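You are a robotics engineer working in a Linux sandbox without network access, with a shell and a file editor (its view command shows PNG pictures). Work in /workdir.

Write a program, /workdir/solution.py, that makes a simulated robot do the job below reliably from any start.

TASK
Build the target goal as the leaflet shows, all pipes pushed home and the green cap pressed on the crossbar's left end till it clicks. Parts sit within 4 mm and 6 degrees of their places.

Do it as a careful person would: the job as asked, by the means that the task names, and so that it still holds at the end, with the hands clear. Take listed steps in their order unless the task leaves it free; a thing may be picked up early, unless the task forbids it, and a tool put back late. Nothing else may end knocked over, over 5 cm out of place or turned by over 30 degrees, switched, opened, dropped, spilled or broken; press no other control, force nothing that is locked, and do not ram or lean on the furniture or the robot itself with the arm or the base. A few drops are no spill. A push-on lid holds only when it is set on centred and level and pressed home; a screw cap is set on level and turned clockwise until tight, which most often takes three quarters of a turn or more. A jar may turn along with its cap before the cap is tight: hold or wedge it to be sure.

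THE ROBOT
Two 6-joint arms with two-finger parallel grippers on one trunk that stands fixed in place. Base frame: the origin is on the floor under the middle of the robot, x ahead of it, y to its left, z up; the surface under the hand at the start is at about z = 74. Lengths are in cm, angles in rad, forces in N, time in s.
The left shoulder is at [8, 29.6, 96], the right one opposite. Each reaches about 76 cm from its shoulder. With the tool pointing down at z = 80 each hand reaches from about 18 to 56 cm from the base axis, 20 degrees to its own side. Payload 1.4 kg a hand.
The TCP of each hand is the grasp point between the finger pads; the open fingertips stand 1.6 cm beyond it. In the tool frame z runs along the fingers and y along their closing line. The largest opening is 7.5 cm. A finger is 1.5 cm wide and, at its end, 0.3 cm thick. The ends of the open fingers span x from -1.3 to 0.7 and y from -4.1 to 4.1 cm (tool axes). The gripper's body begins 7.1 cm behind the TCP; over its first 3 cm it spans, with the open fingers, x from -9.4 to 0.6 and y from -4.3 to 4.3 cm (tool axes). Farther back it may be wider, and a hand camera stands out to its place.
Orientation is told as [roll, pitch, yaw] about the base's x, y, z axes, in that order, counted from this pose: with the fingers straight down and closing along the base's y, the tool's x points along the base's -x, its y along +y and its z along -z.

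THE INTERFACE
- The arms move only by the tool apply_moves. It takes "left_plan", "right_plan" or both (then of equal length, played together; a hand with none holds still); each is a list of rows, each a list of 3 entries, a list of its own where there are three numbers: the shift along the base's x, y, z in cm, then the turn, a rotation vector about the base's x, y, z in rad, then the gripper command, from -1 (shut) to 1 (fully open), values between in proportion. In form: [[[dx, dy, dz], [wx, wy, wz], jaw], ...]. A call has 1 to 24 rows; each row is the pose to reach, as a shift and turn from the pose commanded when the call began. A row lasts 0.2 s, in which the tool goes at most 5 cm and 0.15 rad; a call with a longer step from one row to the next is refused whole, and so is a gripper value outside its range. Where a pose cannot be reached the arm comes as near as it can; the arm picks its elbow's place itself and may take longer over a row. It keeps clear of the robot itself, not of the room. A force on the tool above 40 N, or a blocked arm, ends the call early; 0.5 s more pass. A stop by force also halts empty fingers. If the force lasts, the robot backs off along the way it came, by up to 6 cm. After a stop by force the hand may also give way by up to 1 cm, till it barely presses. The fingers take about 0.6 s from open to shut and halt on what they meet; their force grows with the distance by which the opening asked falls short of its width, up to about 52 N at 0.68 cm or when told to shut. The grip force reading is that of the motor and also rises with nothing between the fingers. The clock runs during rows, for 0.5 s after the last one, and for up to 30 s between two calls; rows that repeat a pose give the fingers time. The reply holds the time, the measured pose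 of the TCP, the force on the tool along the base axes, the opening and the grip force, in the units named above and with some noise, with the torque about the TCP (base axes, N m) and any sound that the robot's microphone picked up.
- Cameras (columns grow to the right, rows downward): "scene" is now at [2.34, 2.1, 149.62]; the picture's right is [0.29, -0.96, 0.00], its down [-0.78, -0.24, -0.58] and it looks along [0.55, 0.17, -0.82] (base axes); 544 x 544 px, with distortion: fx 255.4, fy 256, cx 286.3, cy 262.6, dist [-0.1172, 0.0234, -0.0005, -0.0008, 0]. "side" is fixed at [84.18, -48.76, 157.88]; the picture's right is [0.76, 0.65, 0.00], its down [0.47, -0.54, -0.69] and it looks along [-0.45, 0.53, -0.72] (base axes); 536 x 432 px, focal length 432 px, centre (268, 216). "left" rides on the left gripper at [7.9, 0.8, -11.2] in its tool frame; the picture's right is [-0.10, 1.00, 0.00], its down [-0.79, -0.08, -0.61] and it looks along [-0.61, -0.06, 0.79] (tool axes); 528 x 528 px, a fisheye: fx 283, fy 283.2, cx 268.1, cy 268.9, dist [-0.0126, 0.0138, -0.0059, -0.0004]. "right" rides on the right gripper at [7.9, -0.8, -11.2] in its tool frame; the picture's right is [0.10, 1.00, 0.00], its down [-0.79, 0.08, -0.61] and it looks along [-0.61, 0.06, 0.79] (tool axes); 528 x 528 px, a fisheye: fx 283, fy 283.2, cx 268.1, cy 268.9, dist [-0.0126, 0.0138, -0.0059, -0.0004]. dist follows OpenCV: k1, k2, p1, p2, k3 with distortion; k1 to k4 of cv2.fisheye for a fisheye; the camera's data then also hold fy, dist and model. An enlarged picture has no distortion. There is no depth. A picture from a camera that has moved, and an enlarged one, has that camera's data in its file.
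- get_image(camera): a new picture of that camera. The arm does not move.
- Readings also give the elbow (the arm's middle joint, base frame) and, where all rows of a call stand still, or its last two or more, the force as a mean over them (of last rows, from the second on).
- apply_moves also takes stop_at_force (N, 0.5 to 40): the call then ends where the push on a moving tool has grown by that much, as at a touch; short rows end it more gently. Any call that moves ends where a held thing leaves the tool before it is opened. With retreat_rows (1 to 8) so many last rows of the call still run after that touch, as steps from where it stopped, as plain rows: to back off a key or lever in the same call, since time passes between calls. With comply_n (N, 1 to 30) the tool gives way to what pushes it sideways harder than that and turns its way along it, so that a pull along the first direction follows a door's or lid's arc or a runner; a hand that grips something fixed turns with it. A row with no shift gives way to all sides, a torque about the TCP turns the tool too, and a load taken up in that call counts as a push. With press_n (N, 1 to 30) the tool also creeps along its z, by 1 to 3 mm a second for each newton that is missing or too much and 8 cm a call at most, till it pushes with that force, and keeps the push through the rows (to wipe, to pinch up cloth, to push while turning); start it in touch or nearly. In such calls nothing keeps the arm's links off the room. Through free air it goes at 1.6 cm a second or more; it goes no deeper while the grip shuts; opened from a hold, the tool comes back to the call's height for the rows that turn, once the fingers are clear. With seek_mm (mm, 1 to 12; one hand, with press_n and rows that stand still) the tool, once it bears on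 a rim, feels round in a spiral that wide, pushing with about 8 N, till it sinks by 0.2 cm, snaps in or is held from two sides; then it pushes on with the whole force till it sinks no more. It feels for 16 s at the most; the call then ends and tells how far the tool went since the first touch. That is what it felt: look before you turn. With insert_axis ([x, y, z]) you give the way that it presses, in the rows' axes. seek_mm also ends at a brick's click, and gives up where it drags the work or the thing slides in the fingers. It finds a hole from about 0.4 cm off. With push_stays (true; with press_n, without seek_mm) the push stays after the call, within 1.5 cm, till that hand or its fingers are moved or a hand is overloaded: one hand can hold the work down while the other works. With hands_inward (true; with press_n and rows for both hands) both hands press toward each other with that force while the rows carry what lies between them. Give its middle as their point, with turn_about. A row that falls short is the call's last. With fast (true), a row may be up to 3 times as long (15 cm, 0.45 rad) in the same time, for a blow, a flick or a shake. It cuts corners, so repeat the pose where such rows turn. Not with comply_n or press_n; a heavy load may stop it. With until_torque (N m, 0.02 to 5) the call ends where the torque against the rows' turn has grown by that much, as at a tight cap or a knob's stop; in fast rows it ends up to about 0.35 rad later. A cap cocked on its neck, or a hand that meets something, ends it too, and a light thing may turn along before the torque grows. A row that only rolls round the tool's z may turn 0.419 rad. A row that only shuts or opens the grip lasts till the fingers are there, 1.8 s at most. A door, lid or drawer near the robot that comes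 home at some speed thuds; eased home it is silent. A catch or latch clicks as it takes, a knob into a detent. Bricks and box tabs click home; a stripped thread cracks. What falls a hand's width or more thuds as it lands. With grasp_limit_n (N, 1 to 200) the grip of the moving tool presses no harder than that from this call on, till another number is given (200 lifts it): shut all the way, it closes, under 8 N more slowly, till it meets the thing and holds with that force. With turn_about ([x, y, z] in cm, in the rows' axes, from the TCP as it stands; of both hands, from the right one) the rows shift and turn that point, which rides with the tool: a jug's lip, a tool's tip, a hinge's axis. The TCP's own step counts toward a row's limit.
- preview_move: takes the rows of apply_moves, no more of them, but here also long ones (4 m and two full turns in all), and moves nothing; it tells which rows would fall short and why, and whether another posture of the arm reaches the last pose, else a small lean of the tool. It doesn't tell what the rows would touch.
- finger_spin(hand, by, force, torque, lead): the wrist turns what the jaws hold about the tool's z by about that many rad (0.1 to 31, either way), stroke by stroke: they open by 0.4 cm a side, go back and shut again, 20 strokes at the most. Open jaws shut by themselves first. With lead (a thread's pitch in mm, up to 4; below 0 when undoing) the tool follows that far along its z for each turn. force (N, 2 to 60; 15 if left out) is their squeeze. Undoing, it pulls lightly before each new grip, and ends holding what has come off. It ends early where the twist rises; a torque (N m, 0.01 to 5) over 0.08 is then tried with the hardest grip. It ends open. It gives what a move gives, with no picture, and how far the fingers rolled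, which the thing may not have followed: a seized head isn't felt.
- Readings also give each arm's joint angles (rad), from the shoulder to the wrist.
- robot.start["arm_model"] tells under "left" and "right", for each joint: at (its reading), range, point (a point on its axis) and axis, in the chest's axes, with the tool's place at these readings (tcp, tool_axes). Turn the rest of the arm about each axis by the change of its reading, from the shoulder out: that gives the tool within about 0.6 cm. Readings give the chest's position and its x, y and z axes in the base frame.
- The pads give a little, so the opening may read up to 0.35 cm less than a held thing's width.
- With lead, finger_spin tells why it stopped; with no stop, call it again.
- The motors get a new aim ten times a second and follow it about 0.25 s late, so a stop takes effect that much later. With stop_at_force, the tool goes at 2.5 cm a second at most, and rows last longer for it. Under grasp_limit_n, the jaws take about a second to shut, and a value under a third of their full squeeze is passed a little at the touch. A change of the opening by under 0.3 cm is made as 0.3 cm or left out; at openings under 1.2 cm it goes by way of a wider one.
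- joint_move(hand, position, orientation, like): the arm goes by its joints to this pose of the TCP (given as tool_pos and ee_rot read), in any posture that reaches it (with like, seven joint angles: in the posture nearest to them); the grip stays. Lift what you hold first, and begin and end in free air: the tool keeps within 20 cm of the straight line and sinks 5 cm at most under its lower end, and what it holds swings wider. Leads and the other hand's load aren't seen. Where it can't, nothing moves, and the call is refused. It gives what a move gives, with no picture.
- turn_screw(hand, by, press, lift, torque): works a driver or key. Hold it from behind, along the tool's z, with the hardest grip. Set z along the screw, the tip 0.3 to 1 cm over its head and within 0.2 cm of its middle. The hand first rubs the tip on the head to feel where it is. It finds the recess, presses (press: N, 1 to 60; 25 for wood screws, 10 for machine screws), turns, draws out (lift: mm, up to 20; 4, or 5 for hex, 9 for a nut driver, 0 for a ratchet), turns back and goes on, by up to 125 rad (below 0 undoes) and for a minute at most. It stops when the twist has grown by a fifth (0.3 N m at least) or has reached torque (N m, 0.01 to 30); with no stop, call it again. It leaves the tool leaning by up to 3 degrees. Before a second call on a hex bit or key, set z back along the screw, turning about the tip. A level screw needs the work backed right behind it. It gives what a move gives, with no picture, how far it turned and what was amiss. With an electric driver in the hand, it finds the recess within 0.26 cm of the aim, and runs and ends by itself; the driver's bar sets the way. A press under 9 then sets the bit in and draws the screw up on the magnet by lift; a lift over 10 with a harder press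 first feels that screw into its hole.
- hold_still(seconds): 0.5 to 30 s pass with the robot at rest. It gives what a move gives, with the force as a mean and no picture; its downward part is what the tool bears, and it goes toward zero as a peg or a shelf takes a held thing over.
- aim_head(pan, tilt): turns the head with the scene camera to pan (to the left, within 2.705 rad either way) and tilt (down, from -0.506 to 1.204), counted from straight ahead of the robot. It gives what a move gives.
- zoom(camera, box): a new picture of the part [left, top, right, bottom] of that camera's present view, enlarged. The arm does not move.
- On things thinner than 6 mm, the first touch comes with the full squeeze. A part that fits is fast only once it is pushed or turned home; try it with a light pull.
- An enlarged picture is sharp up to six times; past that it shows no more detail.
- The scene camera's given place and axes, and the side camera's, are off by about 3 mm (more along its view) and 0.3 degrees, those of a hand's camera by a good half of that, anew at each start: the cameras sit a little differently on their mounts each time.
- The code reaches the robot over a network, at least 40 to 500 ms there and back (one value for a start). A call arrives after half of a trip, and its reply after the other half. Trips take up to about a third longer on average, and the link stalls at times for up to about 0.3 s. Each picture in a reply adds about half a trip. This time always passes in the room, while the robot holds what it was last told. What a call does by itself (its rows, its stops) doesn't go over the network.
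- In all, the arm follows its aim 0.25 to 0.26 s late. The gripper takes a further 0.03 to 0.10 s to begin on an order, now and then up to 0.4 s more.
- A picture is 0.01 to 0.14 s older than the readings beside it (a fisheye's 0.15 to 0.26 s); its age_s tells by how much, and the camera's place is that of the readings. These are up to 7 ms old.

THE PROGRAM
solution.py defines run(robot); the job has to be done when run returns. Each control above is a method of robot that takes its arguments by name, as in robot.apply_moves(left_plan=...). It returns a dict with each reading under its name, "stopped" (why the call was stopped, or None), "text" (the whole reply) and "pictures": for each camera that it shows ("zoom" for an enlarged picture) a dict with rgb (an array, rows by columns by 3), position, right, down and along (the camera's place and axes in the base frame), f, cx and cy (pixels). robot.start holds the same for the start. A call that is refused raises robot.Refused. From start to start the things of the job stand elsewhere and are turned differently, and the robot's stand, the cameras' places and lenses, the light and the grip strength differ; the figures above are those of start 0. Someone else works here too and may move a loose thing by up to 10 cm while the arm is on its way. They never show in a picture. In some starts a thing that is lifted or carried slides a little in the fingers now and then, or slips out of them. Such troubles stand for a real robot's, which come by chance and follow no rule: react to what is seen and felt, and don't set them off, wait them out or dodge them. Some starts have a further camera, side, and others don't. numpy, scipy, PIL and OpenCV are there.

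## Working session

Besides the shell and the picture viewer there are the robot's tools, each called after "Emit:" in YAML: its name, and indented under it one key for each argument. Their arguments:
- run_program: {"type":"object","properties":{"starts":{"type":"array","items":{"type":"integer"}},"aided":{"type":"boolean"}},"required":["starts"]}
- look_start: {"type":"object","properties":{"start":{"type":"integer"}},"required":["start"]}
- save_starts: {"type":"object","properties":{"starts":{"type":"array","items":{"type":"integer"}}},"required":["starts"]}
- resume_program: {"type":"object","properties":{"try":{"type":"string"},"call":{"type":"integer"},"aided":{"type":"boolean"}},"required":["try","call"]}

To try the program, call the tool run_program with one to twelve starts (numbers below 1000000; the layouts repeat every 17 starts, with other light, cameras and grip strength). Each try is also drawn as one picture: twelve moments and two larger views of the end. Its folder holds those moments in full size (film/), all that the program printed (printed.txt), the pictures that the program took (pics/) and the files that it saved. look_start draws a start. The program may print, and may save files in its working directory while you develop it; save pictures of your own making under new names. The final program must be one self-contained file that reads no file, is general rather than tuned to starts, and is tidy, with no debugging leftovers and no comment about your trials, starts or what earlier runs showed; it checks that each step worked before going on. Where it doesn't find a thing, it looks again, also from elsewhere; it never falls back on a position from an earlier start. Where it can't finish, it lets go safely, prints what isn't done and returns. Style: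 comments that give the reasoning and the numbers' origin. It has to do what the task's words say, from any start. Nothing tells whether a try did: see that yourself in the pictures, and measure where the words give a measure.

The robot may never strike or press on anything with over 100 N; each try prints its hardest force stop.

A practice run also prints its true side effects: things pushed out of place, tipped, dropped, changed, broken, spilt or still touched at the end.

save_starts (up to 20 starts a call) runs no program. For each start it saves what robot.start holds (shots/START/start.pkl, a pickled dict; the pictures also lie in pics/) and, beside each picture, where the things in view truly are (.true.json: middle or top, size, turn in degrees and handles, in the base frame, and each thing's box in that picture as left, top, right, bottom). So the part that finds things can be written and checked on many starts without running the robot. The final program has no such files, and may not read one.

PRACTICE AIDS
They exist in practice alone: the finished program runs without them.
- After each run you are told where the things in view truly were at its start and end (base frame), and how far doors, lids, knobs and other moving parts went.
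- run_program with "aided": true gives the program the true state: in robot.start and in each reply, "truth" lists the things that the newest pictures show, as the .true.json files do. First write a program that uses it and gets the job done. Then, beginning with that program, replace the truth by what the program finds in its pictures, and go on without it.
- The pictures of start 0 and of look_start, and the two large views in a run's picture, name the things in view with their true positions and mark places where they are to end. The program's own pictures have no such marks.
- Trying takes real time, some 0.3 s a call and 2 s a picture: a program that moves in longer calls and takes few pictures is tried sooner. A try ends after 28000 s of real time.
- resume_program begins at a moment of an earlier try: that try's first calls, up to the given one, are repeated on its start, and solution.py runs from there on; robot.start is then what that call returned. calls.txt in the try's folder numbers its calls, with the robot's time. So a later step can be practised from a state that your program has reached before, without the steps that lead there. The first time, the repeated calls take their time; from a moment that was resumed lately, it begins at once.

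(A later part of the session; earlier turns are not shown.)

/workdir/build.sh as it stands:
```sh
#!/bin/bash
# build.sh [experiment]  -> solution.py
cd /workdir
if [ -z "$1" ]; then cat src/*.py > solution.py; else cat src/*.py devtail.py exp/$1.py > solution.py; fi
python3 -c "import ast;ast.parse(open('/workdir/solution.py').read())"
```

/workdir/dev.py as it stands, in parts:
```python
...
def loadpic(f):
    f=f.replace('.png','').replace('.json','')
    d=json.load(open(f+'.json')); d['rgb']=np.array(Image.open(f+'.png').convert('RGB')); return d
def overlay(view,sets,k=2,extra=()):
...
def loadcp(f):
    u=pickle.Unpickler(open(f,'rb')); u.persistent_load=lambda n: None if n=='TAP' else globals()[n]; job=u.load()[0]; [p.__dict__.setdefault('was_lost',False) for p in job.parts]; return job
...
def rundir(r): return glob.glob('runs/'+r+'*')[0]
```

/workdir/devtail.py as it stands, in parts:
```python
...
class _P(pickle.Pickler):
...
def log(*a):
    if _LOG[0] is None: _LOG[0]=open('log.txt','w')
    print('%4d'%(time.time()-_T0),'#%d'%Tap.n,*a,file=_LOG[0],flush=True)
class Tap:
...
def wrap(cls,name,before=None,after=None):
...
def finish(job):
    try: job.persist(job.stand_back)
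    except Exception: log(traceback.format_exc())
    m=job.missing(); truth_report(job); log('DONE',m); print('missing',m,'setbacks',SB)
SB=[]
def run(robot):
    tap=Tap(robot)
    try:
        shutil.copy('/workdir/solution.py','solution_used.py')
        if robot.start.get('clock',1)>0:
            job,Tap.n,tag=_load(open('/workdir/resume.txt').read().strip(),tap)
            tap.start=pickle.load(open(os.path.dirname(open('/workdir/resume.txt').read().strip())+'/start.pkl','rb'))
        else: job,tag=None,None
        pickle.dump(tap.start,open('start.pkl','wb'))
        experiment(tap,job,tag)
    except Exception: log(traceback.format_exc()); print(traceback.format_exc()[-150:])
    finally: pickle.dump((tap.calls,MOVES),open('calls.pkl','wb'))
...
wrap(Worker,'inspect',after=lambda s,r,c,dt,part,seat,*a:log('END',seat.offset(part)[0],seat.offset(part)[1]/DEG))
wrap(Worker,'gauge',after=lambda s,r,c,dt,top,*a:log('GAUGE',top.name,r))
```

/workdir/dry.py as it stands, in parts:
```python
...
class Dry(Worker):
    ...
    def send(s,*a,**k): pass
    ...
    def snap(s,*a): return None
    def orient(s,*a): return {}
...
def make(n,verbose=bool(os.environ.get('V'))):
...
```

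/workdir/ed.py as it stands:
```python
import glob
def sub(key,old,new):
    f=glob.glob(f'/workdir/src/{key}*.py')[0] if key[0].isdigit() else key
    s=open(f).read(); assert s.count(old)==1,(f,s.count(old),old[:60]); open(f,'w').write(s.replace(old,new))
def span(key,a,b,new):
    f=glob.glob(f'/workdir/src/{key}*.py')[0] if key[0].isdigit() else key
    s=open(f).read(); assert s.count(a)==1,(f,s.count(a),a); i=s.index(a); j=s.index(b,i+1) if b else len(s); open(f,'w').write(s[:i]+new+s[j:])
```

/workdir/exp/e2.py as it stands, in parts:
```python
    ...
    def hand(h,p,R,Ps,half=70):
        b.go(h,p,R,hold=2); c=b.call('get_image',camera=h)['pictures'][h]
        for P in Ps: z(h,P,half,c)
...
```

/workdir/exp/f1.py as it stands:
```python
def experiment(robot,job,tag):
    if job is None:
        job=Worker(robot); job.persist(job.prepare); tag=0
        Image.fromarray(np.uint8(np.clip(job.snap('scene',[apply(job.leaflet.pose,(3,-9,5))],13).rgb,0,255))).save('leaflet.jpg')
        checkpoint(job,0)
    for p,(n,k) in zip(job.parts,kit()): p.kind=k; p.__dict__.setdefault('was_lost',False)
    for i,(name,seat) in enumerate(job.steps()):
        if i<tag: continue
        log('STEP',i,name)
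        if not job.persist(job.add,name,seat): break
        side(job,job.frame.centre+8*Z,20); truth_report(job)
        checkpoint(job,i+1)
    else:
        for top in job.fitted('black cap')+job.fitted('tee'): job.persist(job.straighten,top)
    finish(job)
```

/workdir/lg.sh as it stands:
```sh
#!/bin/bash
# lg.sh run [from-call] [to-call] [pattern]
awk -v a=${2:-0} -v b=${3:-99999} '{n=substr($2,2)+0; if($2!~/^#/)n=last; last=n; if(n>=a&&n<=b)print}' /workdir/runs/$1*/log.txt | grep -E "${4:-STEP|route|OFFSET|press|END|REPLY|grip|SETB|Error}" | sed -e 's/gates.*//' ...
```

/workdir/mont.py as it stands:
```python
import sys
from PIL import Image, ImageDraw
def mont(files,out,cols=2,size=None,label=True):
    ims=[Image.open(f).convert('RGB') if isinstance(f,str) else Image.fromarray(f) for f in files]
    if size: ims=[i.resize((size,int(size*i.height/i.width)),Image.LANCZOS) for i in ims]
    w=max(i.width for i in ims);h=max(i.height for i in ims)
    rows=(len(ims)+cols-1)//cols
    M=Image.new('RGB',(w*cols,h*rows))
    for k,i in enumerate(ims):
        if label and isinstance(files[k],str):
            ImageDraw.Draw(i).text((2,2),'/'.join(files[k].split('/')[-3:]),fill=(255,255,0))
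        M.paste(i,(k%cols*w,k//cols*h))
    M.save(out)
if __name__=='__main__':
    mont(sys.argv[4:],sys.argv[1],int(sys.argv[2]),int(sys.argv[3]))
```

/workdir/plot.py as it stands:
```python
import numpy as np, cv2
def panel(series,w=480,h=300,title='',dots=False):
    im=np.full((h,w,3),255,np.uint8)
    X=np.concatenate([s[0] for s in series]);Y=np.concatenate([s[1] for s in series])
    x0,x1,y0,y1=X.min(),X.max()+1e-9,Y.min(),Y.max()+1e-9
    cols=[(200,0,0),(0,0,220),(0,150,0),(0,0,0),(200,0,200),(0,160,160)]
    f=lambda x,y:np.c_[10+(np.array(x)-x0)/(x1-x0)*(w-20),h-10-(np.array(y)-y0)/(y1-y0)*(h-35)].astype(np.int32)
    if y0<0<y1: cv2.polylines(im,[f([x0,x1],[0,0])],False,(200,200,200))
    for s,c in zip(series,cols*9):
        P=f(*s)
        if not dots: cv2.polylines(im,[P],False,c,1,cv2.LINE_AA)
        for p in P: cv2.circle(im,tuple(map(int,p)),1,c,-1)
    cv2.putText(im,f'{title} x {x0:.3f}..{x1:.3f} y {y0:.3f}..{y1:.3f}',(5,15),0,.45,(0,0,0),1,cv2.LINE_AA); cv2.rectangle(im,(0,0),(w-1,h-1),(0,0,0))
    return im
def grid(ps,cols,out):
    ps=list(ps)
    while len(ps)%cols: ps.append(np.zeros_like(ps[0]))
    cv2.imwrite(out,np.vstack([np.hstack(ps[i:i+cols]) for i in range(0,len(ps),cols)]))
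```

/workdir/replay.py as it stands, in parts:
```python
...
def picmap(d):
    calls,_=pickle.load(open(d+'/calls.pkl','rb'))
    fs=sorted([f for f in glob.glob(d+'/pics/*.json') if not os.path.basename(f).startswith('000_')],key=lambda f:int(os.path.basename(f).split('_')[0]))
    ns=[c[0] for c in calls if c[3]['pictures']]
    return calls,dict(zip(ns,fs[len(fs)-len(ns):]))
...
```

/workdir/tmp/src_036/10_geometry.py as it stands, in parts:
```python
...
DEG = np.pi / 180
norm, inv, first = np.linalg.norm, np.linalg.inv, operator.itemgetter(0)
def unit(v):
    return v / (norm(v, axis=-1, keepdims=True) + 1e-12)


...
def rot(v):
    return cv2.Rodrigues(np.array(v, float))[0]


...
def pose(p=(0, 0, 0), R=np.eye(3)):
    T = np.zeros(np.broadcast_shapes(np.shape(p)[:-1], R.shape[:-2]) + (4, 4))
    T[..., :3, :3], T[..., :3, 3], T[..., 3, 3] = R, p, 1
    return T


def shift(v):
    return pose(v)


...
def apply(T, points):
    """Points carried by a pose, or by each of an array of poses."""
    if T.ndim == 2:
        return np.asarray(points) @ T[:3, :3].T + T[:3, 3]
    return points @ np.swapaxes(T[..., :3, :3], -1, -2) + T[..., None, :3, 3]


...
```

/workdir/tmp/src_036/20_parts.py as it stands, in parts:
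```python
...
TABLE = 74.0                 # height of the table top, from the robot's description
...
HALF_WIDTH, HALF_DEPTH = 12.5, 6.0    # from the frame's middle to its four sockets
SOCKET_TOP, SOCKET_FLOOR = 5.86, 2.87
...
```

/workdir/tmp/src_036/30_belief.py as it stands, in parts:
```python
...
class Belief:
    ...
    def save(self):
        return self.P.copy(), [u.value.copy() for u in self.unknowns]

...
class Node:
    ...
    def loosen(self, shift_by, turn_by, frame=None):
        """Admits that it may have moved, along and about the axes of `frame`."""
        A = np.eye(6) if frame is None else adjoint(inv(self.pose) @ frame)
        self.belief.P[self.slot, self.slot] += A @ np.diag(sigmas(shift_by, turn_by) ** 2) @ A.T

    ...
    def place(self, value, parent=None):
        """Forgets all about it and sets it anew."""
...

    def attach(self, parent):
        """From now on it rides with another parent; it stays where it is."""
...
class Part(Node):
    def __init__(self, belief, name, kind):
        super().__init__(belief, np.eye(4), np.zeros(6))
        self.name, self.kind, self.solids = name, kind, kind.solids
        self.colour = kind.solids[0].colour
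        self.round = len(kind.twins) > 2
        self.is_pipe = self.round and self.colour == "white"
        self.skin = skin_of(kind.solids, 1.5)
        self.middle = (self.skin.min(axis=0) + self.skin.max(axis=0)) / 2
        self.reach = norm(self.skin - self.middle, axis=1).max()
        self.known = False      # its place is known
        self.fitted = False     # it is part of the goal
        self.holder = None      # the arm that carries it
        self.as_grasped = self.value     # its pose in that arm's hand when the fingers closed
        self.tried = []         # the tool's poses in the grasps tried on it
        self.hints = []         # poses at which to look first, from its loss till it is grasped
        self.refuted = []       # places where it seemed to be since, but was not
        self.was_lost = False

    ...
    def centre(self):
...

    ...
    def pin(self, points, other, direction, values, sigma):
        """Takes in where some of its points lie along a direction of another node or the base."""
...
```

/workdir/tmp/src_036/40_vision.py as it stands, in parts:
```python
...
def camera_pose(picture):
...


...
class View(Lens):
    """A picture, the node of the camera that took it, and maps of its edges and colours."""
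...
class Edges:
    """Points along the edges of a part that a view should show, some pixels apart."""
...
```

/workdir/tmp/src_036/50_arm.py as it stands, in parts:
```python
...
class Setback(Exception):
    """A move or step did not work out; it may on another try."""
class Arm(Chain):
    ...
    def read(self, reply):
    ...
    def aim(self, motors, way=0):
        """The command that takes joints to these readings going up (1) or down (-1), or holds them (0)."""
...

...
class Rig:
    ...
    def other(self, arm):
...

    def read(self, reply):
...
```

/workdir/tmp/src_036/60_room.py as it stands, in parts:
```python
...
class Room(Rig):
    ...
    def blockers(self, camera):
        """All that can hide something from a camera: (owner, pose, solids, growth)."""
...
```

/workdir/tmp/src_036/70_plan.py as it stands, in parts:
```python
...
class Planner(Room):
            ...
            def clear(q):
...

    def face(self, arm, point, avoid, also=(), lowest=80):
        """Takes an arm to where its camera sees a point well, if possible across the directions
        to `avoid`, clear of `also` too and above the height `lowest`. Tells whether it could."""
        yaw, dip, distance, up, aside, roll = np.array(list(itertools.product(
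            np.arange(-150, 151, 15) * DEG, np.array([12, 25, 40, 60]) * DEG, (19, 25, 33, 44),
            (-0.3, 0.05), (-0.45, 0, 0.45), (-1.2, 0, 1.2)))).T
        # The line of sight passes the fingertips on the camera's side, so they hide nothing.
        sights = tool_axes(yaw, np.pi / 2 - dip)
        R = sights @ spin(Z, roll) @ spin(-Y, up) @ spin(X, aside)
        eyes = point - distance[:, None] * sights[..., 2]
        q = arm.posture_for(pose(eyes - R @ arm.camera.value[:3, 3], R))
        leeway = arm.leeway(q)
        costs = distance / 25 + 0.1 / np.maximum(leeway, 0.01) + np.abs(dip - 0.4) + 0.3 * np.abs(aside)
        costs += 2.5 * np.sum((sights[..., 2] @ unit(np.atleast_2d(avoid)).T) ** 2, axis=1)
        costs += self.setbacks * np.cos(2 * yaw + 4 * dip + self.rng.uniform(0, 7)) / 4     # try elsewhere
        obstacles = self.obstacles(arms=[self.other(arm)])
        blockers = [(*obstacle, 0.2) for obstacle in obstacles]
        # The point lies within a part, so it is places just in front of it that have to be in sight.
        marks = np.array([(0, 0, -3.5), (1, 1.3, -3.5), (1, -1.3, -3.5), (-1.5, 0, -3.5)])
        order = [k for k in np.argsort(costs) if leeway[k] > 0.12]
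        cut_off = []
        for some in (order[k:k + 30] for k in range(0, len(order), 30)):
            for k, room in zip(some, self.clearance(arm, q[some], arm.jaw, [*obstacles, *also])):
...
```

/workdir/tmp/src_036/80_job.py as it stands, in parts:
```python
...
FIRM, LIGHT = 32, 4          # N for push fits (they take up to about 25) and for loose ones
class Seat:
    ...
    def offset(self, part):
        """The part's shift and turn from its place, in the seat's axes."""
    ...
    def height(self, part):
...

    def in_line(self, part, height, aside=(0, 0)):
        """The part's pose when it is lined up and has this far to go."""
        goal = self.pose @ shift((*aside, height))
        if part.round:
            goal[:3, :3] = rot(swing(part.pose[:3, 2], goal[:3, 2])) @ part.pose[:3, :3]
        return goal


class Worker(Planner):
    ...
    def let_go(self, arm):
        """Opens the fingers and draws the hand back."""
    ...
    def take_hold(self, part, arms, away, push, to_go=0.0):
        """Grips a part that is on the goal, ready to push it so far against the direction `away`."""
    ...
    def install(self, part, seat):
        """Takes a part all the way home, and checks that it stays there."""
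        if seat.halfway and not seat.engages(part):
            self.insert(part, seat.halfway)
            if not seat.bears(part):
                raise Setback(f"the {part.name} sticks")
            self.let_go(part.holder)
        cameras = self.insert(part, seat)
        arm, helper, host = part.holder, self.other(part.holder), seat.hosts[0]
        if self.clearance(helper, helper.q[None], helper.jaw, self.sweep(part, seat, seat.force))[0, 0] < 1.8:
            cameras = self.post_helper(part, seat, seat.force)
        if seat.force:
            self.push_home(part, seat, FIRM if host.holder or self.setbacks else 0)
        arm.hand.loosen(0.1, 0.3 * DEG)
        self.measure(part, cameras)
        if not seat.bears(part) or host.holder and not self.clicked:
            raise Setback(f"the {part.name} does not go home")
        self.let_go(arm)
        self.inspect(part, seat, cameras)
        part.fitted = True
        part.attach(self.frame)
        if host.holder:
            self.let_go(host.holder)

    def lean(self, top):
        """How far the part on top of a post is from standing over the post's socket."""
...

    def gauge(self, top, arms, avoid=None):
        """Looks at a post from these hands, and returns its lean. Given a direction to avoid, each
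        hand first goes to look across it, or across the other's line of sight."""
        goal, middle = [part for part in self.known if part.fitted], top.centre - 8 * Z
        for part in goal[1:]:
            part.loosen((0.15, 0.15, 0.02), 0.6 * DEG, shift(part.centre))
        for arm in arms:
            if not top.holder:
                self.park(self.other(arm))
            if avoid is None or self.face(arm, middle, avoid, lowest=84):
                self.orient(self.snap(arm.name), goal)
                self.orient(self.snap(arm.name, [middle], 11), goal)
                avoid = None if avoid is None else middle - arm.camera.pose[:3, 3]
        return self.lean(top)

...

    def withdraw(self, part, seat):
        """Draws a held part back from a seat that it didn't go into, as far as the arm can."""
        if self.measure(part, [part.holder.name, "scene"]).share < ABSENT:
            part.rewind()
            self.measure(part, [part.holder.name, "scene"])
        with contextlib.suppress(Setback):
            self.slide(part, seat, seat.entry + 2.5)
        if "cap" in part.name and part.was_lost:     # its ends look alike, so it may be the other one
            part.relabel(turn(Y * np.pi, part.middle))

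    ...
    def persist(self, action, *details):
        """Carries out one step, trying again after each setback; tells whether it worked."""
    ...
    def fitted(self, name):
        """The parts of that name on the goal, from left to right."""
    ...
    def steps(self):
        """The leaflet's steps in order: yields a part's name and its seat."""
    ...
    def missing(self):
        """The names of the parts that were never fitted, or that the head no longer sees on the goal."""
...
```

```bash
cd /workdir; python3 - <<'E'
from ed import *
span('80','    def gauge(self, top, arms, avoid=None):','    def withdraw(','''    def gauge(self, arms=()):
        """Measures the whole goal anew. The head sees it from the front. Each of these hands first
        goes to see it from its own side, and from far enough to see a post from top to bottom."""
        goal, middle = [part for part in self.known if part.fitted], self.frame.centre + 8 * Z
        flanks = {arm: apply(self.frame.pose, (-2, arm.side * HALF_WIDTH, 12)) for arm in self.arms}
        for arm in arms:
            if self.face(arm, flanks[arm], self.frame.pose[:3, 0], lowest=84, nearest=30):
                self.orient(self.snap(arm.name), self.known)
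        for part in goal[1:]:
            part.loosen((0.1, 0.1, 0.02), 1 * DEG, shift((*part.centre[:2], TABLE + SOCKET_FLOOR)))
        for part in goal[1:]:
            part.seat.tie(part)
        self.orient(self.snap("scene", [middle], 20), goal)
        for arm in self.arms:
            arm.hand.loosen(0.2, 0.5 * DEG)      # an arm bends when it pulls
            self.orient(self.snap(arm.name, [flanks[arm]], 13), goal)

    def ease(self, top):
        """Sets a post upright by a pull that grows till it moves. It also bears down on the post,
        or else the light goal would slide or tip first."""
        self.take_hold(top, self.arms, Z, push=0)
        top.attach(self.frame)
        arm, pull, frame_at = top.holder, np.zeros(3), self.frame.centre

        def strain():
            self.send({arm: [arm.aim(arm.anchor) + arm.strain(arm.q, pull - 6 * Z, top.centre)] * 2})

        strain()
        self.gauge([self.other(arm)])
        for _ in range(8):
            if norm(self.lean(top)) < 0.1 or norm(pull) > 10 or norm(self.frame.centre - frame_at) > 0.5:
                break
            # The readings tell when to pause. Play and bending show in them too, so the cameras decide.
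            upright = arm.hand.pose[:3, 3] - self.lean(top)
            for _ in range(8):
                to_go = (upright - arm.hand.pose[:3, 3]) * (1, 1, 0)
                if norm(to_go) > 0.05:
                    pull += 0.3 * unit(to_go)
                    strain()
            self.gauge()
        self.let_go(arm)

    def straighten(self):
        """A post can lean by 3 degrees in its socket and stays as it was last pushed, which may take
        its top over 4 mm from its place. Setting one right may move another, so all are checked again."""
        self.gauge(self.arms)
        top = max(self.fitted("black cap") + self.fitted("tee"), key=lambda top: norm(self.lean(top)))
        if norm(self.lean(top)) > 0.16 + 0.02 * self.setbacks:
            self.ease(top)
            raise Setback(f"the post under a {top.name} may still lean")

''')
sub('80','''    def in_line(self, part, height''','''    def tie(self, part):
        """Takes in that a fitted part runs through its mouths, and that a push fit keeps its depth."""
        ways, inside = self.pose[:3, :3].T, self.depth
        if self.force < FIRM:
            ways, inside = ways[:2], inside - self.height(part)
        for host, point, tip in zip(self.hosts, self.points, self.tips):
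            for way in ways @ host.pose[:3, :3]:
                part.pin([tip + inside * Z], host, way, way @ point, self.play)

    def in_line(self, part, height''')
sub('80','''        part.fitted = True
''','''        part.fitted, part.seat = True, seat
''')
sub('30','''        self.holder = None      # the arm''','''        self.seat = None        # where it sits then
        self.holder = None      # the arm''')
sub('70','''also=(), lowest=80):
        """Takes an arm to where its camera sees a point well, if possible across the directions
        to `avoid`, clear of `also` too and above the height `lowest`. Tells whether it could."""''','''also=(), lowest=80, nearest=0):
        """Takes an arm to where its camera sees a point well, clear of `also` too and above the height
        `lowest`; if possible across the directions to `avoid`, and from no closer than `nearest`.
        Tells whether it could."""''')
sub('70','''        costs += 2.5 * np.sum((sights[..., 2] @ unit(np.atleast_2d(avoid)).T) ** 2, axis=1)
''','''        costs += 2.5 * np.sum((sights[..., 2] @ unit(np.atleast_2d(avoid)).T) ** 2, axis=1) + 2 * (distance < nearest)
''')
span('80','def run(robot):',None,'''def run(robot):
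    worker = Worker(robot)
    done = (worker.persist(worker.prepare) and all(worker.persist(worker.add, *step) for step in worker.steps())
            and worker.persist(worker.straighten))
    if not worker.persist(worker.stand_back):
        print("The hands may not be clear.")
    if missing := worker.missing():
        print("Not fitted:", ", ".join(missing))
    elif done:
        print("The goal is built, and the green cap has clicked.")
''')
sub('devtail.py',"wrap(Worker,'gauge',after=lambda s,r,c,dt,top,*a:log('GAUGE',top.name,r))",'''def true_leans(job):
    t=job.robot.last.get('truth') or []
    fr=[x for x in t if x['name']=='goal frame']
    if not fr: return None
    c=np.array(fr[0]['centre']); F=pose((c[0],c[1],74),rot(Z*(fr[0]['yaw']+90)*DEG)); out=np.full((4,3),np.nan)
    for x in t:
        if x['name'] in('tee fitting','slip cap'):
            p=apply(inv(F),x['centre']); out[2*(p[0]>0)+(p[1]<0)]=p-np.r_[np.sign(p[:2])*(6,12.5),15.2 if p[0]>0 else 20.2]
    return out,c,fr[0]['yaw'],fr[0]['tilt']
TL=[None]
wrap(Room,'snap',after=lambda s,r,c,dt,name,*a,**k:name=='scene' and TL.__setitem__(0,true_leans(s)))
def _gauge(s,r,c,dt,*a):
    R=s.frame.pose[:3,:3]; t=TL[0]
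    log('GAUGE','H' if any(x.part for x in s.arms) else '-',np.ravel([(R.T@_lean(s,p))[:2] for p in s.fitted('tee')+s.fitted('black cap')]),*(('T',t[0][:2,:2].ravel(),t[0][:2,2],*t[1:]) if t else ()))
_lean=Worker.lean
wrap(Worker,'gauge',after=_gauge)''')
sub('exp/f1.py',"        for top in job.fitted('black cap')+job.fitted('tee'): job.persist(job.straighten,top)","        job.persist(job.straighten)")
E
cat > exp/h1.py <<'E'
def _gb(s,*a): _P(open('g_%04d.pkl'%Tap.n,'wb')).dump((s,Tap.n,0))
wrap(Worker,'gauge',before=_gb)
def experiment(robot,job,tag):
    for name,seat in job.steps():
        p=min(job.fitted(name),key=lambda p:norm(seat.offset(p)[0])); p.seat=seat
    job.persist(job.straighten)
    for i,off in ((1,(-.5,.2,0)),(0,(.4,.3,0))):
        log('DISTURB',i,off); top=job.fitted('tee')[i]
        Worker.lean=lambda s,t:_lean(s,t)-off
        job.persist(job.ease,top); Worker.lean=_lean
        log('DISTURBED')
        job.persist(job.straighten)
    finish(job)
E
ls runs/036_start117/cp_* | tail -2; ls runs/036_start117/cp_* | tail -1 | sed 's|^|/workdir/|' > resume.txt; ./build.sh h1; cat dry.py | head -70
```

```text
runs/036_start117/cp_0865.pkl
runs/036_start117/cp_0966.pkl
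"""kinematic dry run of the planner on true layouts"""
from dev import *
GREEN=[(57,-11),(63,-27),(53.5,-26),(59,-32.5),(52,-32),(50.5,-33),(60,-30),(76.5,-33),(68,-30.5),(64,-33),(61,-26),(54.5,-27),(67,-15.5),(50.5,-26),(67,-20),(57,-32.5),(63,-28)]
NAMES={'goal frame':'frame','post pad':'pad','tee fitting':'tee','slip cap':'black cap','net panel':'net'}
ONLY=eval(os.environ.get("ONLY","()"))
class R:
    class Refused(Exception): pass
class Dry(Worker):
    def setq(s,arm,q): arm.read({arm.name+'_joint angles':np.insert(q,2,0),arm.name+'_opening':arm.opening,arm.name+'_force':[0,0,0]}); arm.command=arm.motors
    def follow(s,arm,post):
        post=np.atleast_2d(post); s.rows+=len(post)
        if os.environ.get('P') and arm.part and 'cap' in arm.part.name and len(post)>8:
            T=arm.tool_at(post); s.note('\n     %s n%d peril %.0f '%(arm.name,len(post),peril(T).sum())+' '.join('%d,%d,%d'%tuple(p) for p in T[np.linspace(0,len(T)-1,8).astype(int),:3,3])+'\n')
        s.setq(arm,post[-1])
    def send(s,*a,**k): pass
    def grip(s,arm,opening,squeeze=200): arm.jaw=min(opening,7.5); arm.opening=arm.jaw or s.w
    def close(s,arm,part,grasp): s.w=grasp.width-.1; Worker.close(s,arm,part,grasp)
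    def snap(s,*a): return None
    def orient(s,*a): return {}
    def locate(s,*a): return Fit(1,1,100)
    def review(s,v): pass
    def watch(s,*a): return True
    def enter(s,part,seat,cameras): s.glide(part.holder,seat.in_line(part,seat.depth-.5)@inv(part.value))
    def push_home(s,part,seat,least):
        s.glide(part.holder,seat.in_line(part,0)@inv(part.value))
        s.clicked=True
        st=min(a.strength(a.q,seat.pose[:3,2],seat.pose[:3,3]) for a in s.arms if a.part)
        if st<min(seat.force,28): s.note('%dN'%st)
        if b:=seat.hosts[0].holder:
            a=part.holder; res=[]
            for F in (16,24,32):
                push,at=-F*seat.pose[:3,2],part.pose[:3,3]
                qa,qb=a.q+a.strain(a.q,push,at),b.q+b.strain(b.q,-push,at)
                res.append(round(float(s.clearance(a,qa[None],3,b.bodies(qb))[0,0]),1))
            s.note('GAP%s lee%.2f/%.2f zl%s zr%s'%(res,a.leeway(qa),b.leeway(qb),a.hand.pose[:3,2].round(1),b.hand.pose[:3,2].round(1)))
    def note(s,t): s.out.append(t)
    def route(s,part,seat,*a):
        t=time.time(); r=Worker.route(s,part,seat,*a)
        if a: s.note("TIGHT"); return r
        s.note(r[0]+(r[1].name[0].upper() if r[0]=='pick' else '')+('(%.0fs)'%(time.time()-t) if time.time()-t>3 else '')+(gname(r[2]) if s.verbose and r[0] in('pick','pass') else '')); return r
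    def post_helper(s,part,seat,force):
        t=time.time(); r=Worker.post_helper(s,part,seat,force)
        h=s.other(part.holder); m=seat.mouths[-1 if h is s.right else 0]; d=m-(s.scene if h.name not in r else h.camera).pose[:3,3]
        if len(r)==3: s.note('[s%d a%d]'%(np.degrees(np.arccos(abs(unit(d*(1,0,1))@unit((m-s.scene.pose[:3,3])*(1,0,1))))),np.degrees(np.arcsin(unit(d)@seat.pose[:3,2]))))
        s.note(('NO' if h.name not in r else '')+'%d/%d'%(norm(d),np.degrees(np.arccos(abs(unit(d)@unit(m-part.holder.camera.pose[:3,3])))))+('(%ds)'%(time.time()-t) if time.time()-t>3 else ''))
        return r
def make(n,verbose=bool(os.environ.get('V'))):
    r=R(); r.start=pickle.load(open(f'shots/{n}/start.pkl','rb')); job=Dry(r); job.rows=0; job.out=[]; job.verbose=verbose
    for a in job.arms: a.value=a.value*0
    L={}
    for f in glob.glob(f'shots/{n}/pics/*.true.json'):
        for t in json.load(open(f))['things']: L[(t['name'],tuple(t['centre']))]=t
    def put(name,T):
        p=[p for p in job.parts if p.name==name and not p.known][0]; p.place(T); p.known=True; job.note_support(p); job.wall=max(job.wall,p.centre[1]+11)
    for t in L.values():
        c=np.array(t['centre']);Rz=rot(Z*(t['yaw']+90)*DEG)
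        put(NAMES.get(t['name'],t['name']),pose(c,Rz@rot(-Y*90*DEG))@shift(-Z*t['size'][2]/2) if t['tilt']>45 else pose((c[0],c[1],t['foot_top_z'][0]),Rz))
    put('green cap',shift((*GREEN[n],74)))
    f=job.frame.pose[:3,3]; put('leaflet',shift((f[0]+(14 if n==15 else 18),f[1],74)))
    for a in job.arms: job.setq(a,PARKED)
    return job
def go(job,n,hook=None):
    res=[]
    for i,(name,seat) in enumerate(job.steps()):
        job.out=[]; t=time.time()
        like=[p for p in job.parts if p.name==name and not p.fitted]
        part=min(like,key=lambda p:norm(p.centre-seat.mouths[0]))
        if hook: hook(job,i,part,seat)
        if ONLY and i not in ONLY: part.place(seat.pose); part.fitted=True; part.attach(job.frame); continue
        try: job.install(part,seat)
```

```bash
cd /workdir; cat > tmp/g2.py <<'E'
from dry import *
np.set_printoptions(precision=2)
for n in range(17):
    job=make(n)
    for name,seat in job.steps():
        part=[p for p in job.parts if p.name==name and not p.fitted][0]; part.place(seat.pose); part.fitted=True; part.seat=seat; part.attach(job.frame)
    t=time.time(); job.gauge(job.arms); out=[]
    def v(a):
        d=apply(job.frame.pose,(-2,a.side*12.5,12))-a.camera.pose[:3,3]; return '%s %d %s z%d'%(a.name[0],norm(d),unit(d)@job.frame.pose[:3,:3],a.hand.pose[2,3])
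    out+=[v(a) for a in job.arms]
    for top in job.fitted('tee'):
        try:
            job.take_hold(top,job.arms,Z,push=0); a=top.holder; job.gauge([job.other(a)]); out+=['|',a.name,v(job.other(a))]; job.let_go(a); job.gauge(job.arms)
        except Setback as e: out.append(str(e))
    print(n,*out,'%ds'%(time.time()-t),flush=True)
E
timeout 550 python3 - < tmp/g2.py
```

```text
0 l 33 [ 0.16 -0.89 -0.42] z98 r 33 [ 0.08  0.9  -0.42] z98 | left r 33 [ 0.08  0.9  -0.42] z98 | right l 33 [ 0.16 -0.89 -0.42] z98 0s
1 l 33 [ 0.13 -0.9  -0.42] z98 r 33 [ 0.11  0.9  -0.42] z98 | left r 33 [ 0.11  0.9  -0.42] z98 | right l 33 [ 0.13 -0.9  -0.42] z98 0s
2 l 33 [ 0.14 -0.9  -0.42] z98 r 33 [ 0.09  0.9  -0.42] z98 | right l 33 [ 0.14 -0.9  -0.42] z98 | right l 33 [ 0.14 -0.9  -0.42] z98 0s
3 l 32 [ 0.05 -0.91 -0.42] z98 r 33 [-0.05  0.91 -0.42] z98 | right l 32 [ 0.05 -0.91 -0.42] z98 | right l 32 [ 0.05 -0.91 -0.42] z98 0s
4 l 33 [ 0.06 -0.9  -0.42] z98 r 33 [ 0.17  0.89 -0.42] z98 | right l 33 [ 0.06 -0.9  -0.42] z98 | right l 33 [ 0.06 -0.9  -0.42] z98 0s
5 l 33 [ 0.11 -0.9  -0.42] z98 r 33 [ 0.13  0.9  -0.42] z98 | left r 33 [ 0.13  0.9  -0.42] z98 | right l 33 [ 0.11 -0.9  -0.42] z98 1s
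6 l 33 [ 0.03 -0.91 -0.42] z98 r 33 [-0.03  0.91 -0.42] z98 | left r 33 [-0.03  0.91 -0.42] z98 | right l 33 [ 0.03 -0.91 -0.42] z98 0s
7 l 33 [ 0.   -0.91 -0.42] z98 r 33 [ 0.23  0.88 -0.42] z98 | left r 33 [ 0.23  0.88 -0.42] z98 | right l 33 [ 0.   -0.91 -0.42] z98 0s
8 l 33 [ 0.08 -0.9  -0.42] z98 r 32 [-0.08  0.9  -0.42] z98 | right l 33 [ 0.08 -0.9  -0.42] z98 | right l 33 [ 0.08 -0.9  -0.42] z98 0s
9 l 33 [-0.02 -0.91 -0.42] z98 r 33 [ 0.02  0.91 -0.42] z98 | left r 33 [ 0.02  0.91 -0.42] z98 | right l 33 [-0.02 -0.91 -0.42] z98 0s
10 l 33 [ 0.09 -0.9  -0.42] z98 r 33 [ 0.14  0.9  -0.42] z98 | right l 33 [ 0.09 -0.9  -0.42] z98 | right l 33 [ 0.09 -0.9  -0.42] z98 0s
11 l 33 [ 0.06 -0.9  -0.42] z98 r 33 [-0.06  0.9  -0.42] z98 | right l 33 [ 0.06 -0.9  -0.42] z98 | right l 33 [ 0.06 -0.9  -0.42] z98 0s
12 l 33 [ 0.44 -0.79 -0.42] z98 r 33 [ 0.02  0.91 -0.42] z98 | left r 33 [ 0.02  0.91 -0.42] z98 | right l 33 [ 0.44 -0.79 -0.42] z98 0s
13 l 33 [-0.03 -0.91 -0.42] z98 r 33 [ 0.03  0.91 -0.42] z98 | right l 33 [-0.03 -0.91 -0.42] z98 | right l 33 [-0.03 -0.91 -0.42] z98 0s
14 l 33 [ 0.14 -0.9  -0.42] z98 r 33 [ 0.09  0.9  -0.42] z98 | left r 33 [ 0.09  0.9  -0.42] z98 | right l 33 [ 0.14 -0.9  -0.42] z98 0s
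15 l 33 [-0.05 -0.91 -0.42] z98 r 33 [ 0.05  0.91 -0.42] z98 | right l 33 [-0.05 -0.91 -0.42] z98 | right l 33 [-0.05 -0.91 -0.42] z98 0s
16 l 32 [-0.02 -0.91 -0.42] z98 r 33 [ 0.02  0.91 -0.42] z98 | left r 33 [ 0.02  0.91 -0.42] z98 | right l 32 [-0.02 -0.91 -0.42] z98 0s
```

Emit:
resume_program:
  try: "036_start117"
  call: 966
  aided: true

```text
start 117: the program ran to its end; ended at 2210 s after 371 calls; force stops 0; side effects: none; picture: runs/037_start117/film.png
truly, at the start (base frame, cm): goal frame middle [44.0, -4.6, 76.9], turned -102.0 degrees; long pipe middle [26.3, 22.6, 76.9], turned -90.0 degrees; short pipe middle [44.8, 22.6, 76.9], turned -90.0 degrees; post pad middle [39.5, 40.4, 79.5], turned -161.0 degrees; tee fitting middle [21.8, -28.0, 77.3], turned -90.0 degrees; slip cap middle [36.3, -28.0, 75.7], turned -90.0 degrees; long pipe middle [26.3, 17.1, 76.9], turned -90.0 degrees; short pipe middle [44.8, 17.1, 76.9], turned -90.0 degrees; post pad middle [41.8, 33.5, 80.1], turned -90.0 degrees; tee fitting middle [29.3, -28.0, 77.3], turned -90.0 degrees; slip cap middle [42.3, -28.0, 75.7], turned -90.0 degrees; net panel middle [38.5, -52.9, 78.0], turned 1.0 degrees; yellow target middle [34.8, -36.5, 78.4], turned -90.0 degrees; blue target middle [44.8, -36.5, 80.4], turned -90.0 degrees; orange target middle [24.8, -36.5, 78.4], turned -90.0 degrees; crossbar middle [34.8, 28.1, 76.9], turned -90.0 degrees
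truly, at the end (base frame, cm): goal frame middle [44.0, -4.6, 76.9], turned -102.0 degrees; long pipe middle [35.4, -15.5, 85.4], turned 33.0 degrees; short pipe middle [47.1, -18.1, 83.4], turned 66.0 degrees; post pad middle [35.4, -15.5, 85.4], turned 76.0 degrees; tee fitting middle [35.4, -15.5, 94.2], turned -104.0 degrees; slip cap middle [47.2, -18.1, 89.2], turned -37.0 degrees; long pipe middle [40.8, 8.9, 85.4], turned -169.0 degrees; short pipe middle [52.5, 6.3, 83.4], turned 144.0 degrees; post pad middle [40.8, 8.9, 85.4], turned -93.0 degrees; tee fitting middle [40.7, 8.9, 94.2], turned -103.0 degrees; slip cap middle [52.6, 6.3, 89.2], turned -18.0 degrees; net panel middle [49.9, -5.9, 83.9], turned 78.0 degrees; yellow target middle [45.0, 2.1, 78.2], turned 78.0 degrees; blue target middle [43.4, -4.5, 80.2], turned -103.0 degrees; orange target middle [42.0, -11.1, 78.2], turned 76.0 degrees; crossbar middle [38.0, -3.5, 95.4], turned 167.0 degrees
missing [] setbacks [1023, 1159, 1284, 1325]
```

```bash
cd /workdir; W=230 ./lg.sh 037 0 9999 "GAUGE|SETB|DIST|grip"
```

```text
#975 GAUGE - [-0.15 -0.04 -0.34 0.13 0.07 0.04 0.09 0.06] T [-0.13 -0. -0.58 0.16] [0. 0.] [44. -4.6 76.9] -102.0 0
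#985 grip right (0, 200) 2.87 51.6
#992 GAUGE H [-0.15 -0.07 -0.35 0.09 0.07 0.02 0.11 0.08] T [-0.13 -0. -0.56 0.06] [0. 0.] [44. -4.6 76.9] -102.0 0
#1003 GAUGE H [-0.13 -0.06 -0.34 0.06 0.06 0.02 0.11 0.08] T [-0.13 -0. -0.56 0.06] [0. 0.] [44. -4.6 76.9] -102.0 0
#1014 GAUGE H [-0.11 -0.06 -0.3 0.02 0.06 0.02 0.1 0.09] T [-0.13 -0. -0.46 0.09] [0. 0.] [44. -4.6 76.9] -102.0 0
#1021 GAUGE H [-0.09 -0.06 -0.01 -0.01 0.06 0.01 0.11 0.07] T [-0.13 -0. -0.15 0.05] [0. 0.] [44. -4.6 76.9] -102.0 0
#1022 grip right (4.67,) 4.67 0.0
#1023 SETBACK the post under a tee may still lean
#1030 GAUGE - [-0.06 -0.05 0.04 -0.02 0.09 0.01 0.09 0.05] T [-0.13 -0. -0.15 0.05] [0. 0.] [44. -4.6 76.9] -102.0 0
#1030 DISTURB 1 (-0.5, 0.2, 0)
#1039 grip right (0, 200) 2.87 52.2
#1046 GAUGE H [-0.06 -0.05 -0.01 -0.03 0.07 0.01 0.13 0.08] T [-0.03 0.02 -0.24 0.03] [0. 0.] [44. -4.6 76.9] -102.0 0
#1057 GAUGE H [-0.05 -0.05 -0.02 -0.02 0.08 0.01 0.15 0.09] T [-0.03 0.02 -0.24 0.03] [0. 0.] [44. -4.6 76.9] -102.0 0
#1068 GAUGE H [-0.03 -0.05 -0.27 -0.02 0.08 0. 0.17 0.08] T [-0.03 0.02 -0.54 -0.03] [0. 0.] [44. -4.6 76.9] -102.0 0
#1078 GAUGE H [-0.02 -0.05 -0.36 0. 0.09 0. 0.18 0.09] T [-0.03 0.02 -0.66 0.04] [0. 0.] [44. -4.6 76.9] -102.0 0
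#1088 GAUGE H [-0.02 -0.05 -0.43 0.04 0.1 0.01 0.18 0.08] T [-0.03 0.02 -0.75 0.02] [0. 0.] [44. -4.6 76.9] -102.0 0
#1094 GAUGE H [-0.02 -0.06 -0.48 0.06 0.1 0. 0.2 0.09] T [-0.03 0.02 -0.77 0.12] [0. 0.] [44. -4.6 76.9] -102.0 0
#1095 grip right (4.67,) 4.67 0.6
#1096 DISTURBED
#1103 GAUGE - [-0.04 -0.05 -0.5 0.04 0.08 0.01 0.1 0.05] T [-0.03 0.02 -0.77 0.12] [0. 0.] [44. -4.6 76.9] -102.0 0
#1112 grip right (0, 200) 2.87 51.5
#1119 GAUGE H [-0.04 -0.05 -0.47 0.02 0.09 0.01 0.16 0.08] T [-0.03 0.02 -0.75 0.02] [0. 0.] [44. -4.6 76.9] -102.0 0
#1130 GAUGE H [-0.03 -0.06 -0.45 0.01 0.1 0. 0.19 0.1 ] T [-0.03 0.02 -0.75 0.02] [0. 0.] [44. -4.6 76.9] -102.0 0
#1141 GAUGE H [-0.03 -0.06 -0.32 -0.06 0.09 0. 0.19 0.11] T [-0.03 0.02 -0.54 -0.03] [0. 0.] [44. -4.6 76.9] -102.0 0
#1152 GAUGE H [-0.04 -0.07 -0.08 -0.07 0.08 0.01 0.19 0.12] T [-0.03 0.02 -0.22 -0.07] [0. 0.] [44. -4.6 76.9] -102.0 0
#1157 GAUGE H [-0.05 -0.06 0.02 -0.07 0.06 0. 0.19 0.14] T [-0.03 0.02 -0.22 -0.07] [0. 0.1] [44. -4.6 76.9] -102.0 0
#1158 grip right (4.67,) 4.67 0.1
#1159 SETBACK the post under a tee may still lean
#1166 GAUGE - [-0.03 -0.04 0.02 -0.05 0.06 0.01 0.07 0.05] T [-0.03 0.02 -0.13 -0.05] [0. 0.1] [44. -4.6 76.9] -102.0 0
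#1166 DISTURB 0 (0.4, 0.3, 0)
#1172 grip left (0, 200) 2.86 52.3
#1178 GAUGE H [-0.01 -0.03 0.03 -0.05 0.07 0.01 0.07 0.05] T [-0.03 0.02 -0.13 -0.05] [0. 0.1] [44. -4.6 76.9] -102.0 0
#1189 GAUGE H [-0.01 -0.02 0.04 -0.04 0.07 0.02 0.08 0.06] T [-0.03 0.02 -0.13 -0.05] [0. 0.] [44. -4.6 76.9] -102.0 0
#1200 GAUGE H [ 0.01 0.04 0.03 -0.02 0.07 0.03 0.08 0.06] T [ 0.04 0.14 -0.13 -0.05] [0. 0.] [44. -4.6 76.9] -102.0 0
#1211 GAUGE H [0.11 0.2 0.06 0.12 0.04 0.01 0.05 0.06] T [ 0.12 0.26 -0.07 0.17] [0. 0.] [44. -4.6 76.9] -102.0 0
#1218 GAUGE H [0.26 0.3 0.07 0.22 0.01 0.02 0.04 0.07] T [ 0.29 0.4 -0.09 0.27] [0. 0.] [44. -4.6 76.9] -102.0 0
#1225 GAUGE H [0.31 0.33 0.08 0.25 0.01 0.02 0.03 0.07] T [ 0.39 0.42 -0.09 0.27] [0. 0.] [44. -4.6 76.9] -102.0 0
#1226 grip left (4.67,) 4.67 0.2
#1227 DISTURBED
#1234 GAUGE - [ 0.47 0.32 0.12 0.29 -0. 0.02 0.03 0.06] T [ 0.59 0.46 -0.01 0.39] [0. 0.] [44. -4.6 76.9] -102.0 0
#1243 grip left (0, 200) 2.86 51.9
#1249 GAUGE H [0.42 0.34 0.11 0.32 0.04 0.01 0.03 0.06] T [ 0.39 0.42 -0.11 0.36] [0. 0.] [44. -4.6 76.9] -102.0 0
#1260 GAUGE H [0.43 0.33 0.12 0.32 0.06 0.01 0.05 0.06] T [ 0.39 0.42 -0.11 0.36] [0. 0.] [44. -4.6 76.9] -102.0 0
#1271 GAUGE H [0.29 0.29 0.12 0.29 0.06 0.01 0.05 0.06] T [ 0.29 0.4 -0.09 0.27] [0. 0.] [44. -4.6 76.9] -102.0 0
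#1282 GAUGE H [-0.03 0.06 0.11 0.27 0.09 0.03 0.07 0.06] T [-0.06 0.12 -0.09 0.27] [0. 0.] [44. -4.6 76.9] -102.0 0
#1283 grip left (4.66,) 4.66 0.1
#1284 SETBACK the post under a tee may still lean
#1292 GAUGE - [-0.05 0.05 0.1 0.26 0.07 0.01 0.05 0.06] T [-0.06 0.12 -0.09 0.27] [0. 0.] [44. -4.6 76.9] -102.0 0
#1301 grip right (0, 200) 2.87 51.7
#1308 GAUGE H [-0.06 0.01 0.05 0.15 0.05 0.01 0.12 0.1 ] T [-0.06 0.12 -0.17 0.15] [0. 0.] [44. -4.6 76.9] -102.0 0
#1318 GAUGE H [-0.05 0. 0.06 0.14 0.05 0. 0.12 0.07] T [-0.06 0.12 -0.17 0.15] [0. 0.] [44. -4.6 76.9] -102.0 0
#1323 GAUGE H [-0.05 -0. 0.04 0.02 0.05 0. 0.15 0.1 ] T [-0.06 0.12 -0.15 0.05] [0. 0.] [44. -4.6 76.9] -102.0 0
#1324 grip right (4.67,) 4.67 0.1
#1325 SETBACK the post under a tee may still lean
#1333 GAUGE - [-0.04 -0. 0.04 0.02 0.05 0.02 0.09 0.07] T [-0.03 0.02 -0.15 0.05] [0. 0.] [44. -4.6 76.9] -102.0 0
```

```bash
cd /workdir; tail -1 runs/037*/log.txt | cut -c1-80; cat > tmp/g3.py <<'E'
exec(open('dev.py').read())
np.set_printoptions(precision=2)
d=rundir('037'); calls,pm=picmap(d); ims=[]
for g,end in ((966,975),(1023,1030),(1096,1103),(1227,1234),(1325,1333)):
    out=[]
    for use in ((0,1,2),(0,),(1,2)):
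        job=loadcp(d+'/g_%04d.pkl'%g)
        def view(n,name):
            pic=loadpic(pm[n])
            if name=='scene': job.head.value=camera_pose(pic)
            return View(pic,job.cameras[name],job.balances[name])
        for n,name,k,r,_ in calls:
            if g<n<end-2:
                if name=='get_image': job.orient(view(n,k['camera']),job.known)
                else: job.read(r)
        goal=[p for p in job.known if p.fitted]
        vs=[view(end-2+i,name) for i,name in enumerate(('scene','left','right'))]
        for it in range(2):
            for part in goal[1:]: part.loosen((0.1, 0.1, 0.02), 1 * DEG, shift((*part.centre[:2], TABLE + SOCKET_FLOOR)))
            for part in goal[1:]: part.seat.tie(part)
            for a in job.arms: a.hand.loosen(.2,.5*DEG)
            for i in use: job.orient(vs[i],goal)
        R=job.frame.pose[:3,:3]; out.append(np.ravel([(R.T@job.lean(t))[:2] for t in job.fitted('tee')+job.fitted('black cap')]))
        if len(use)==3:
            print('   z',np.array([apply(inv(job.frame.pose),p.centre) for p in job.fitted('tee')+job.fitted('crossbar')+job.fitted('green cap')]).ravel())
            if g in(966,1227): ims.append(np.hstack([cv2.resize(overlay(v,[Edges(v,p,[b[1:] for b in job.blockers(v.camera) if b[0] is not p]) for p in goal],1),(600,600)) for v in vs]))
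    print(g,*out)
Image.fromarray(np.vstack(ims)).save('tmp/m.png')
E
python3 - < tmp/g3.py
```

```text
5253 #1337 DONE []
   z [ -6.16  12.46  20.04  -6.35 -12.37  20.04  -6.15  -0.04  21.47  -6.15  15.87  21.28]
966 [-0.16 -0.04 -0.35  0.13  0.06  0.03  0.09  0.06] [-0.1  -0.03 -0.29  0.13  0.07  0.03  0.12  0.06] [-0.24 -0.03 -0.41  0.11  0.03  0.    0.02 -0.  ]
   z [ -6.06  12.46  20.05  -5.95 -12.52  20.07  -6.05   0.01  21.35  -6.08  15.82  21.3 ]
1023 [-0.06 -0.04  0.05 -0.02  0.08  0.01  0.09  0.05] [-0.02 -0.04  0.08 -0.02  0.12  0.01  0.14  0.04] [-0.11  0.04  0.02 -0.02  0.05 -0.02  0.05  0.05]
   z [ -6.06  12.46  20.07  -6.5  -12.46  20.09  -6.15  -0.13  21.5   -6.01  15.72  21.32]
1096 [-0.06 -0.04 -0.5   0.04  0.07  0.01  0.1   0.05] [-0.03 -0.04 -0.47  0.03  0.08  0.01  0.17  0.04] [-0.06 -0.04 -0.47  0.    0.08 -0.04  0.09  0.04]
   z [ -5.52  12.82  20.07  -5.88 -12.21  20.09  -5.7    0.17  21.36  -5.45  16.09  21.35]
1227 [0.48 0.32 0.12 0.29 0.02 0.02 0.04 0.06] [0.5  0.33 0.11 0.29 0.02 0.02 0.04 0.06] [ 0.42  0.31  0.12  0.22 -0.02 -0.01 -0.    0.01]
   z [ -6.04  12.5   20.06  -5.96 -12.48  20.05  -6.01  -0.17  21.31  -6.06  15.71  21.34]
1325 [-0.04  0.    0.04  0.02  0.05  0.02  0.08  0.07] [-0.03  0.01  0.02  0.02  0.06  0.01  0.12  0.05] [-0.01  0.07  0.08  0.    0.05  0.04  0.08  0.07]
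```

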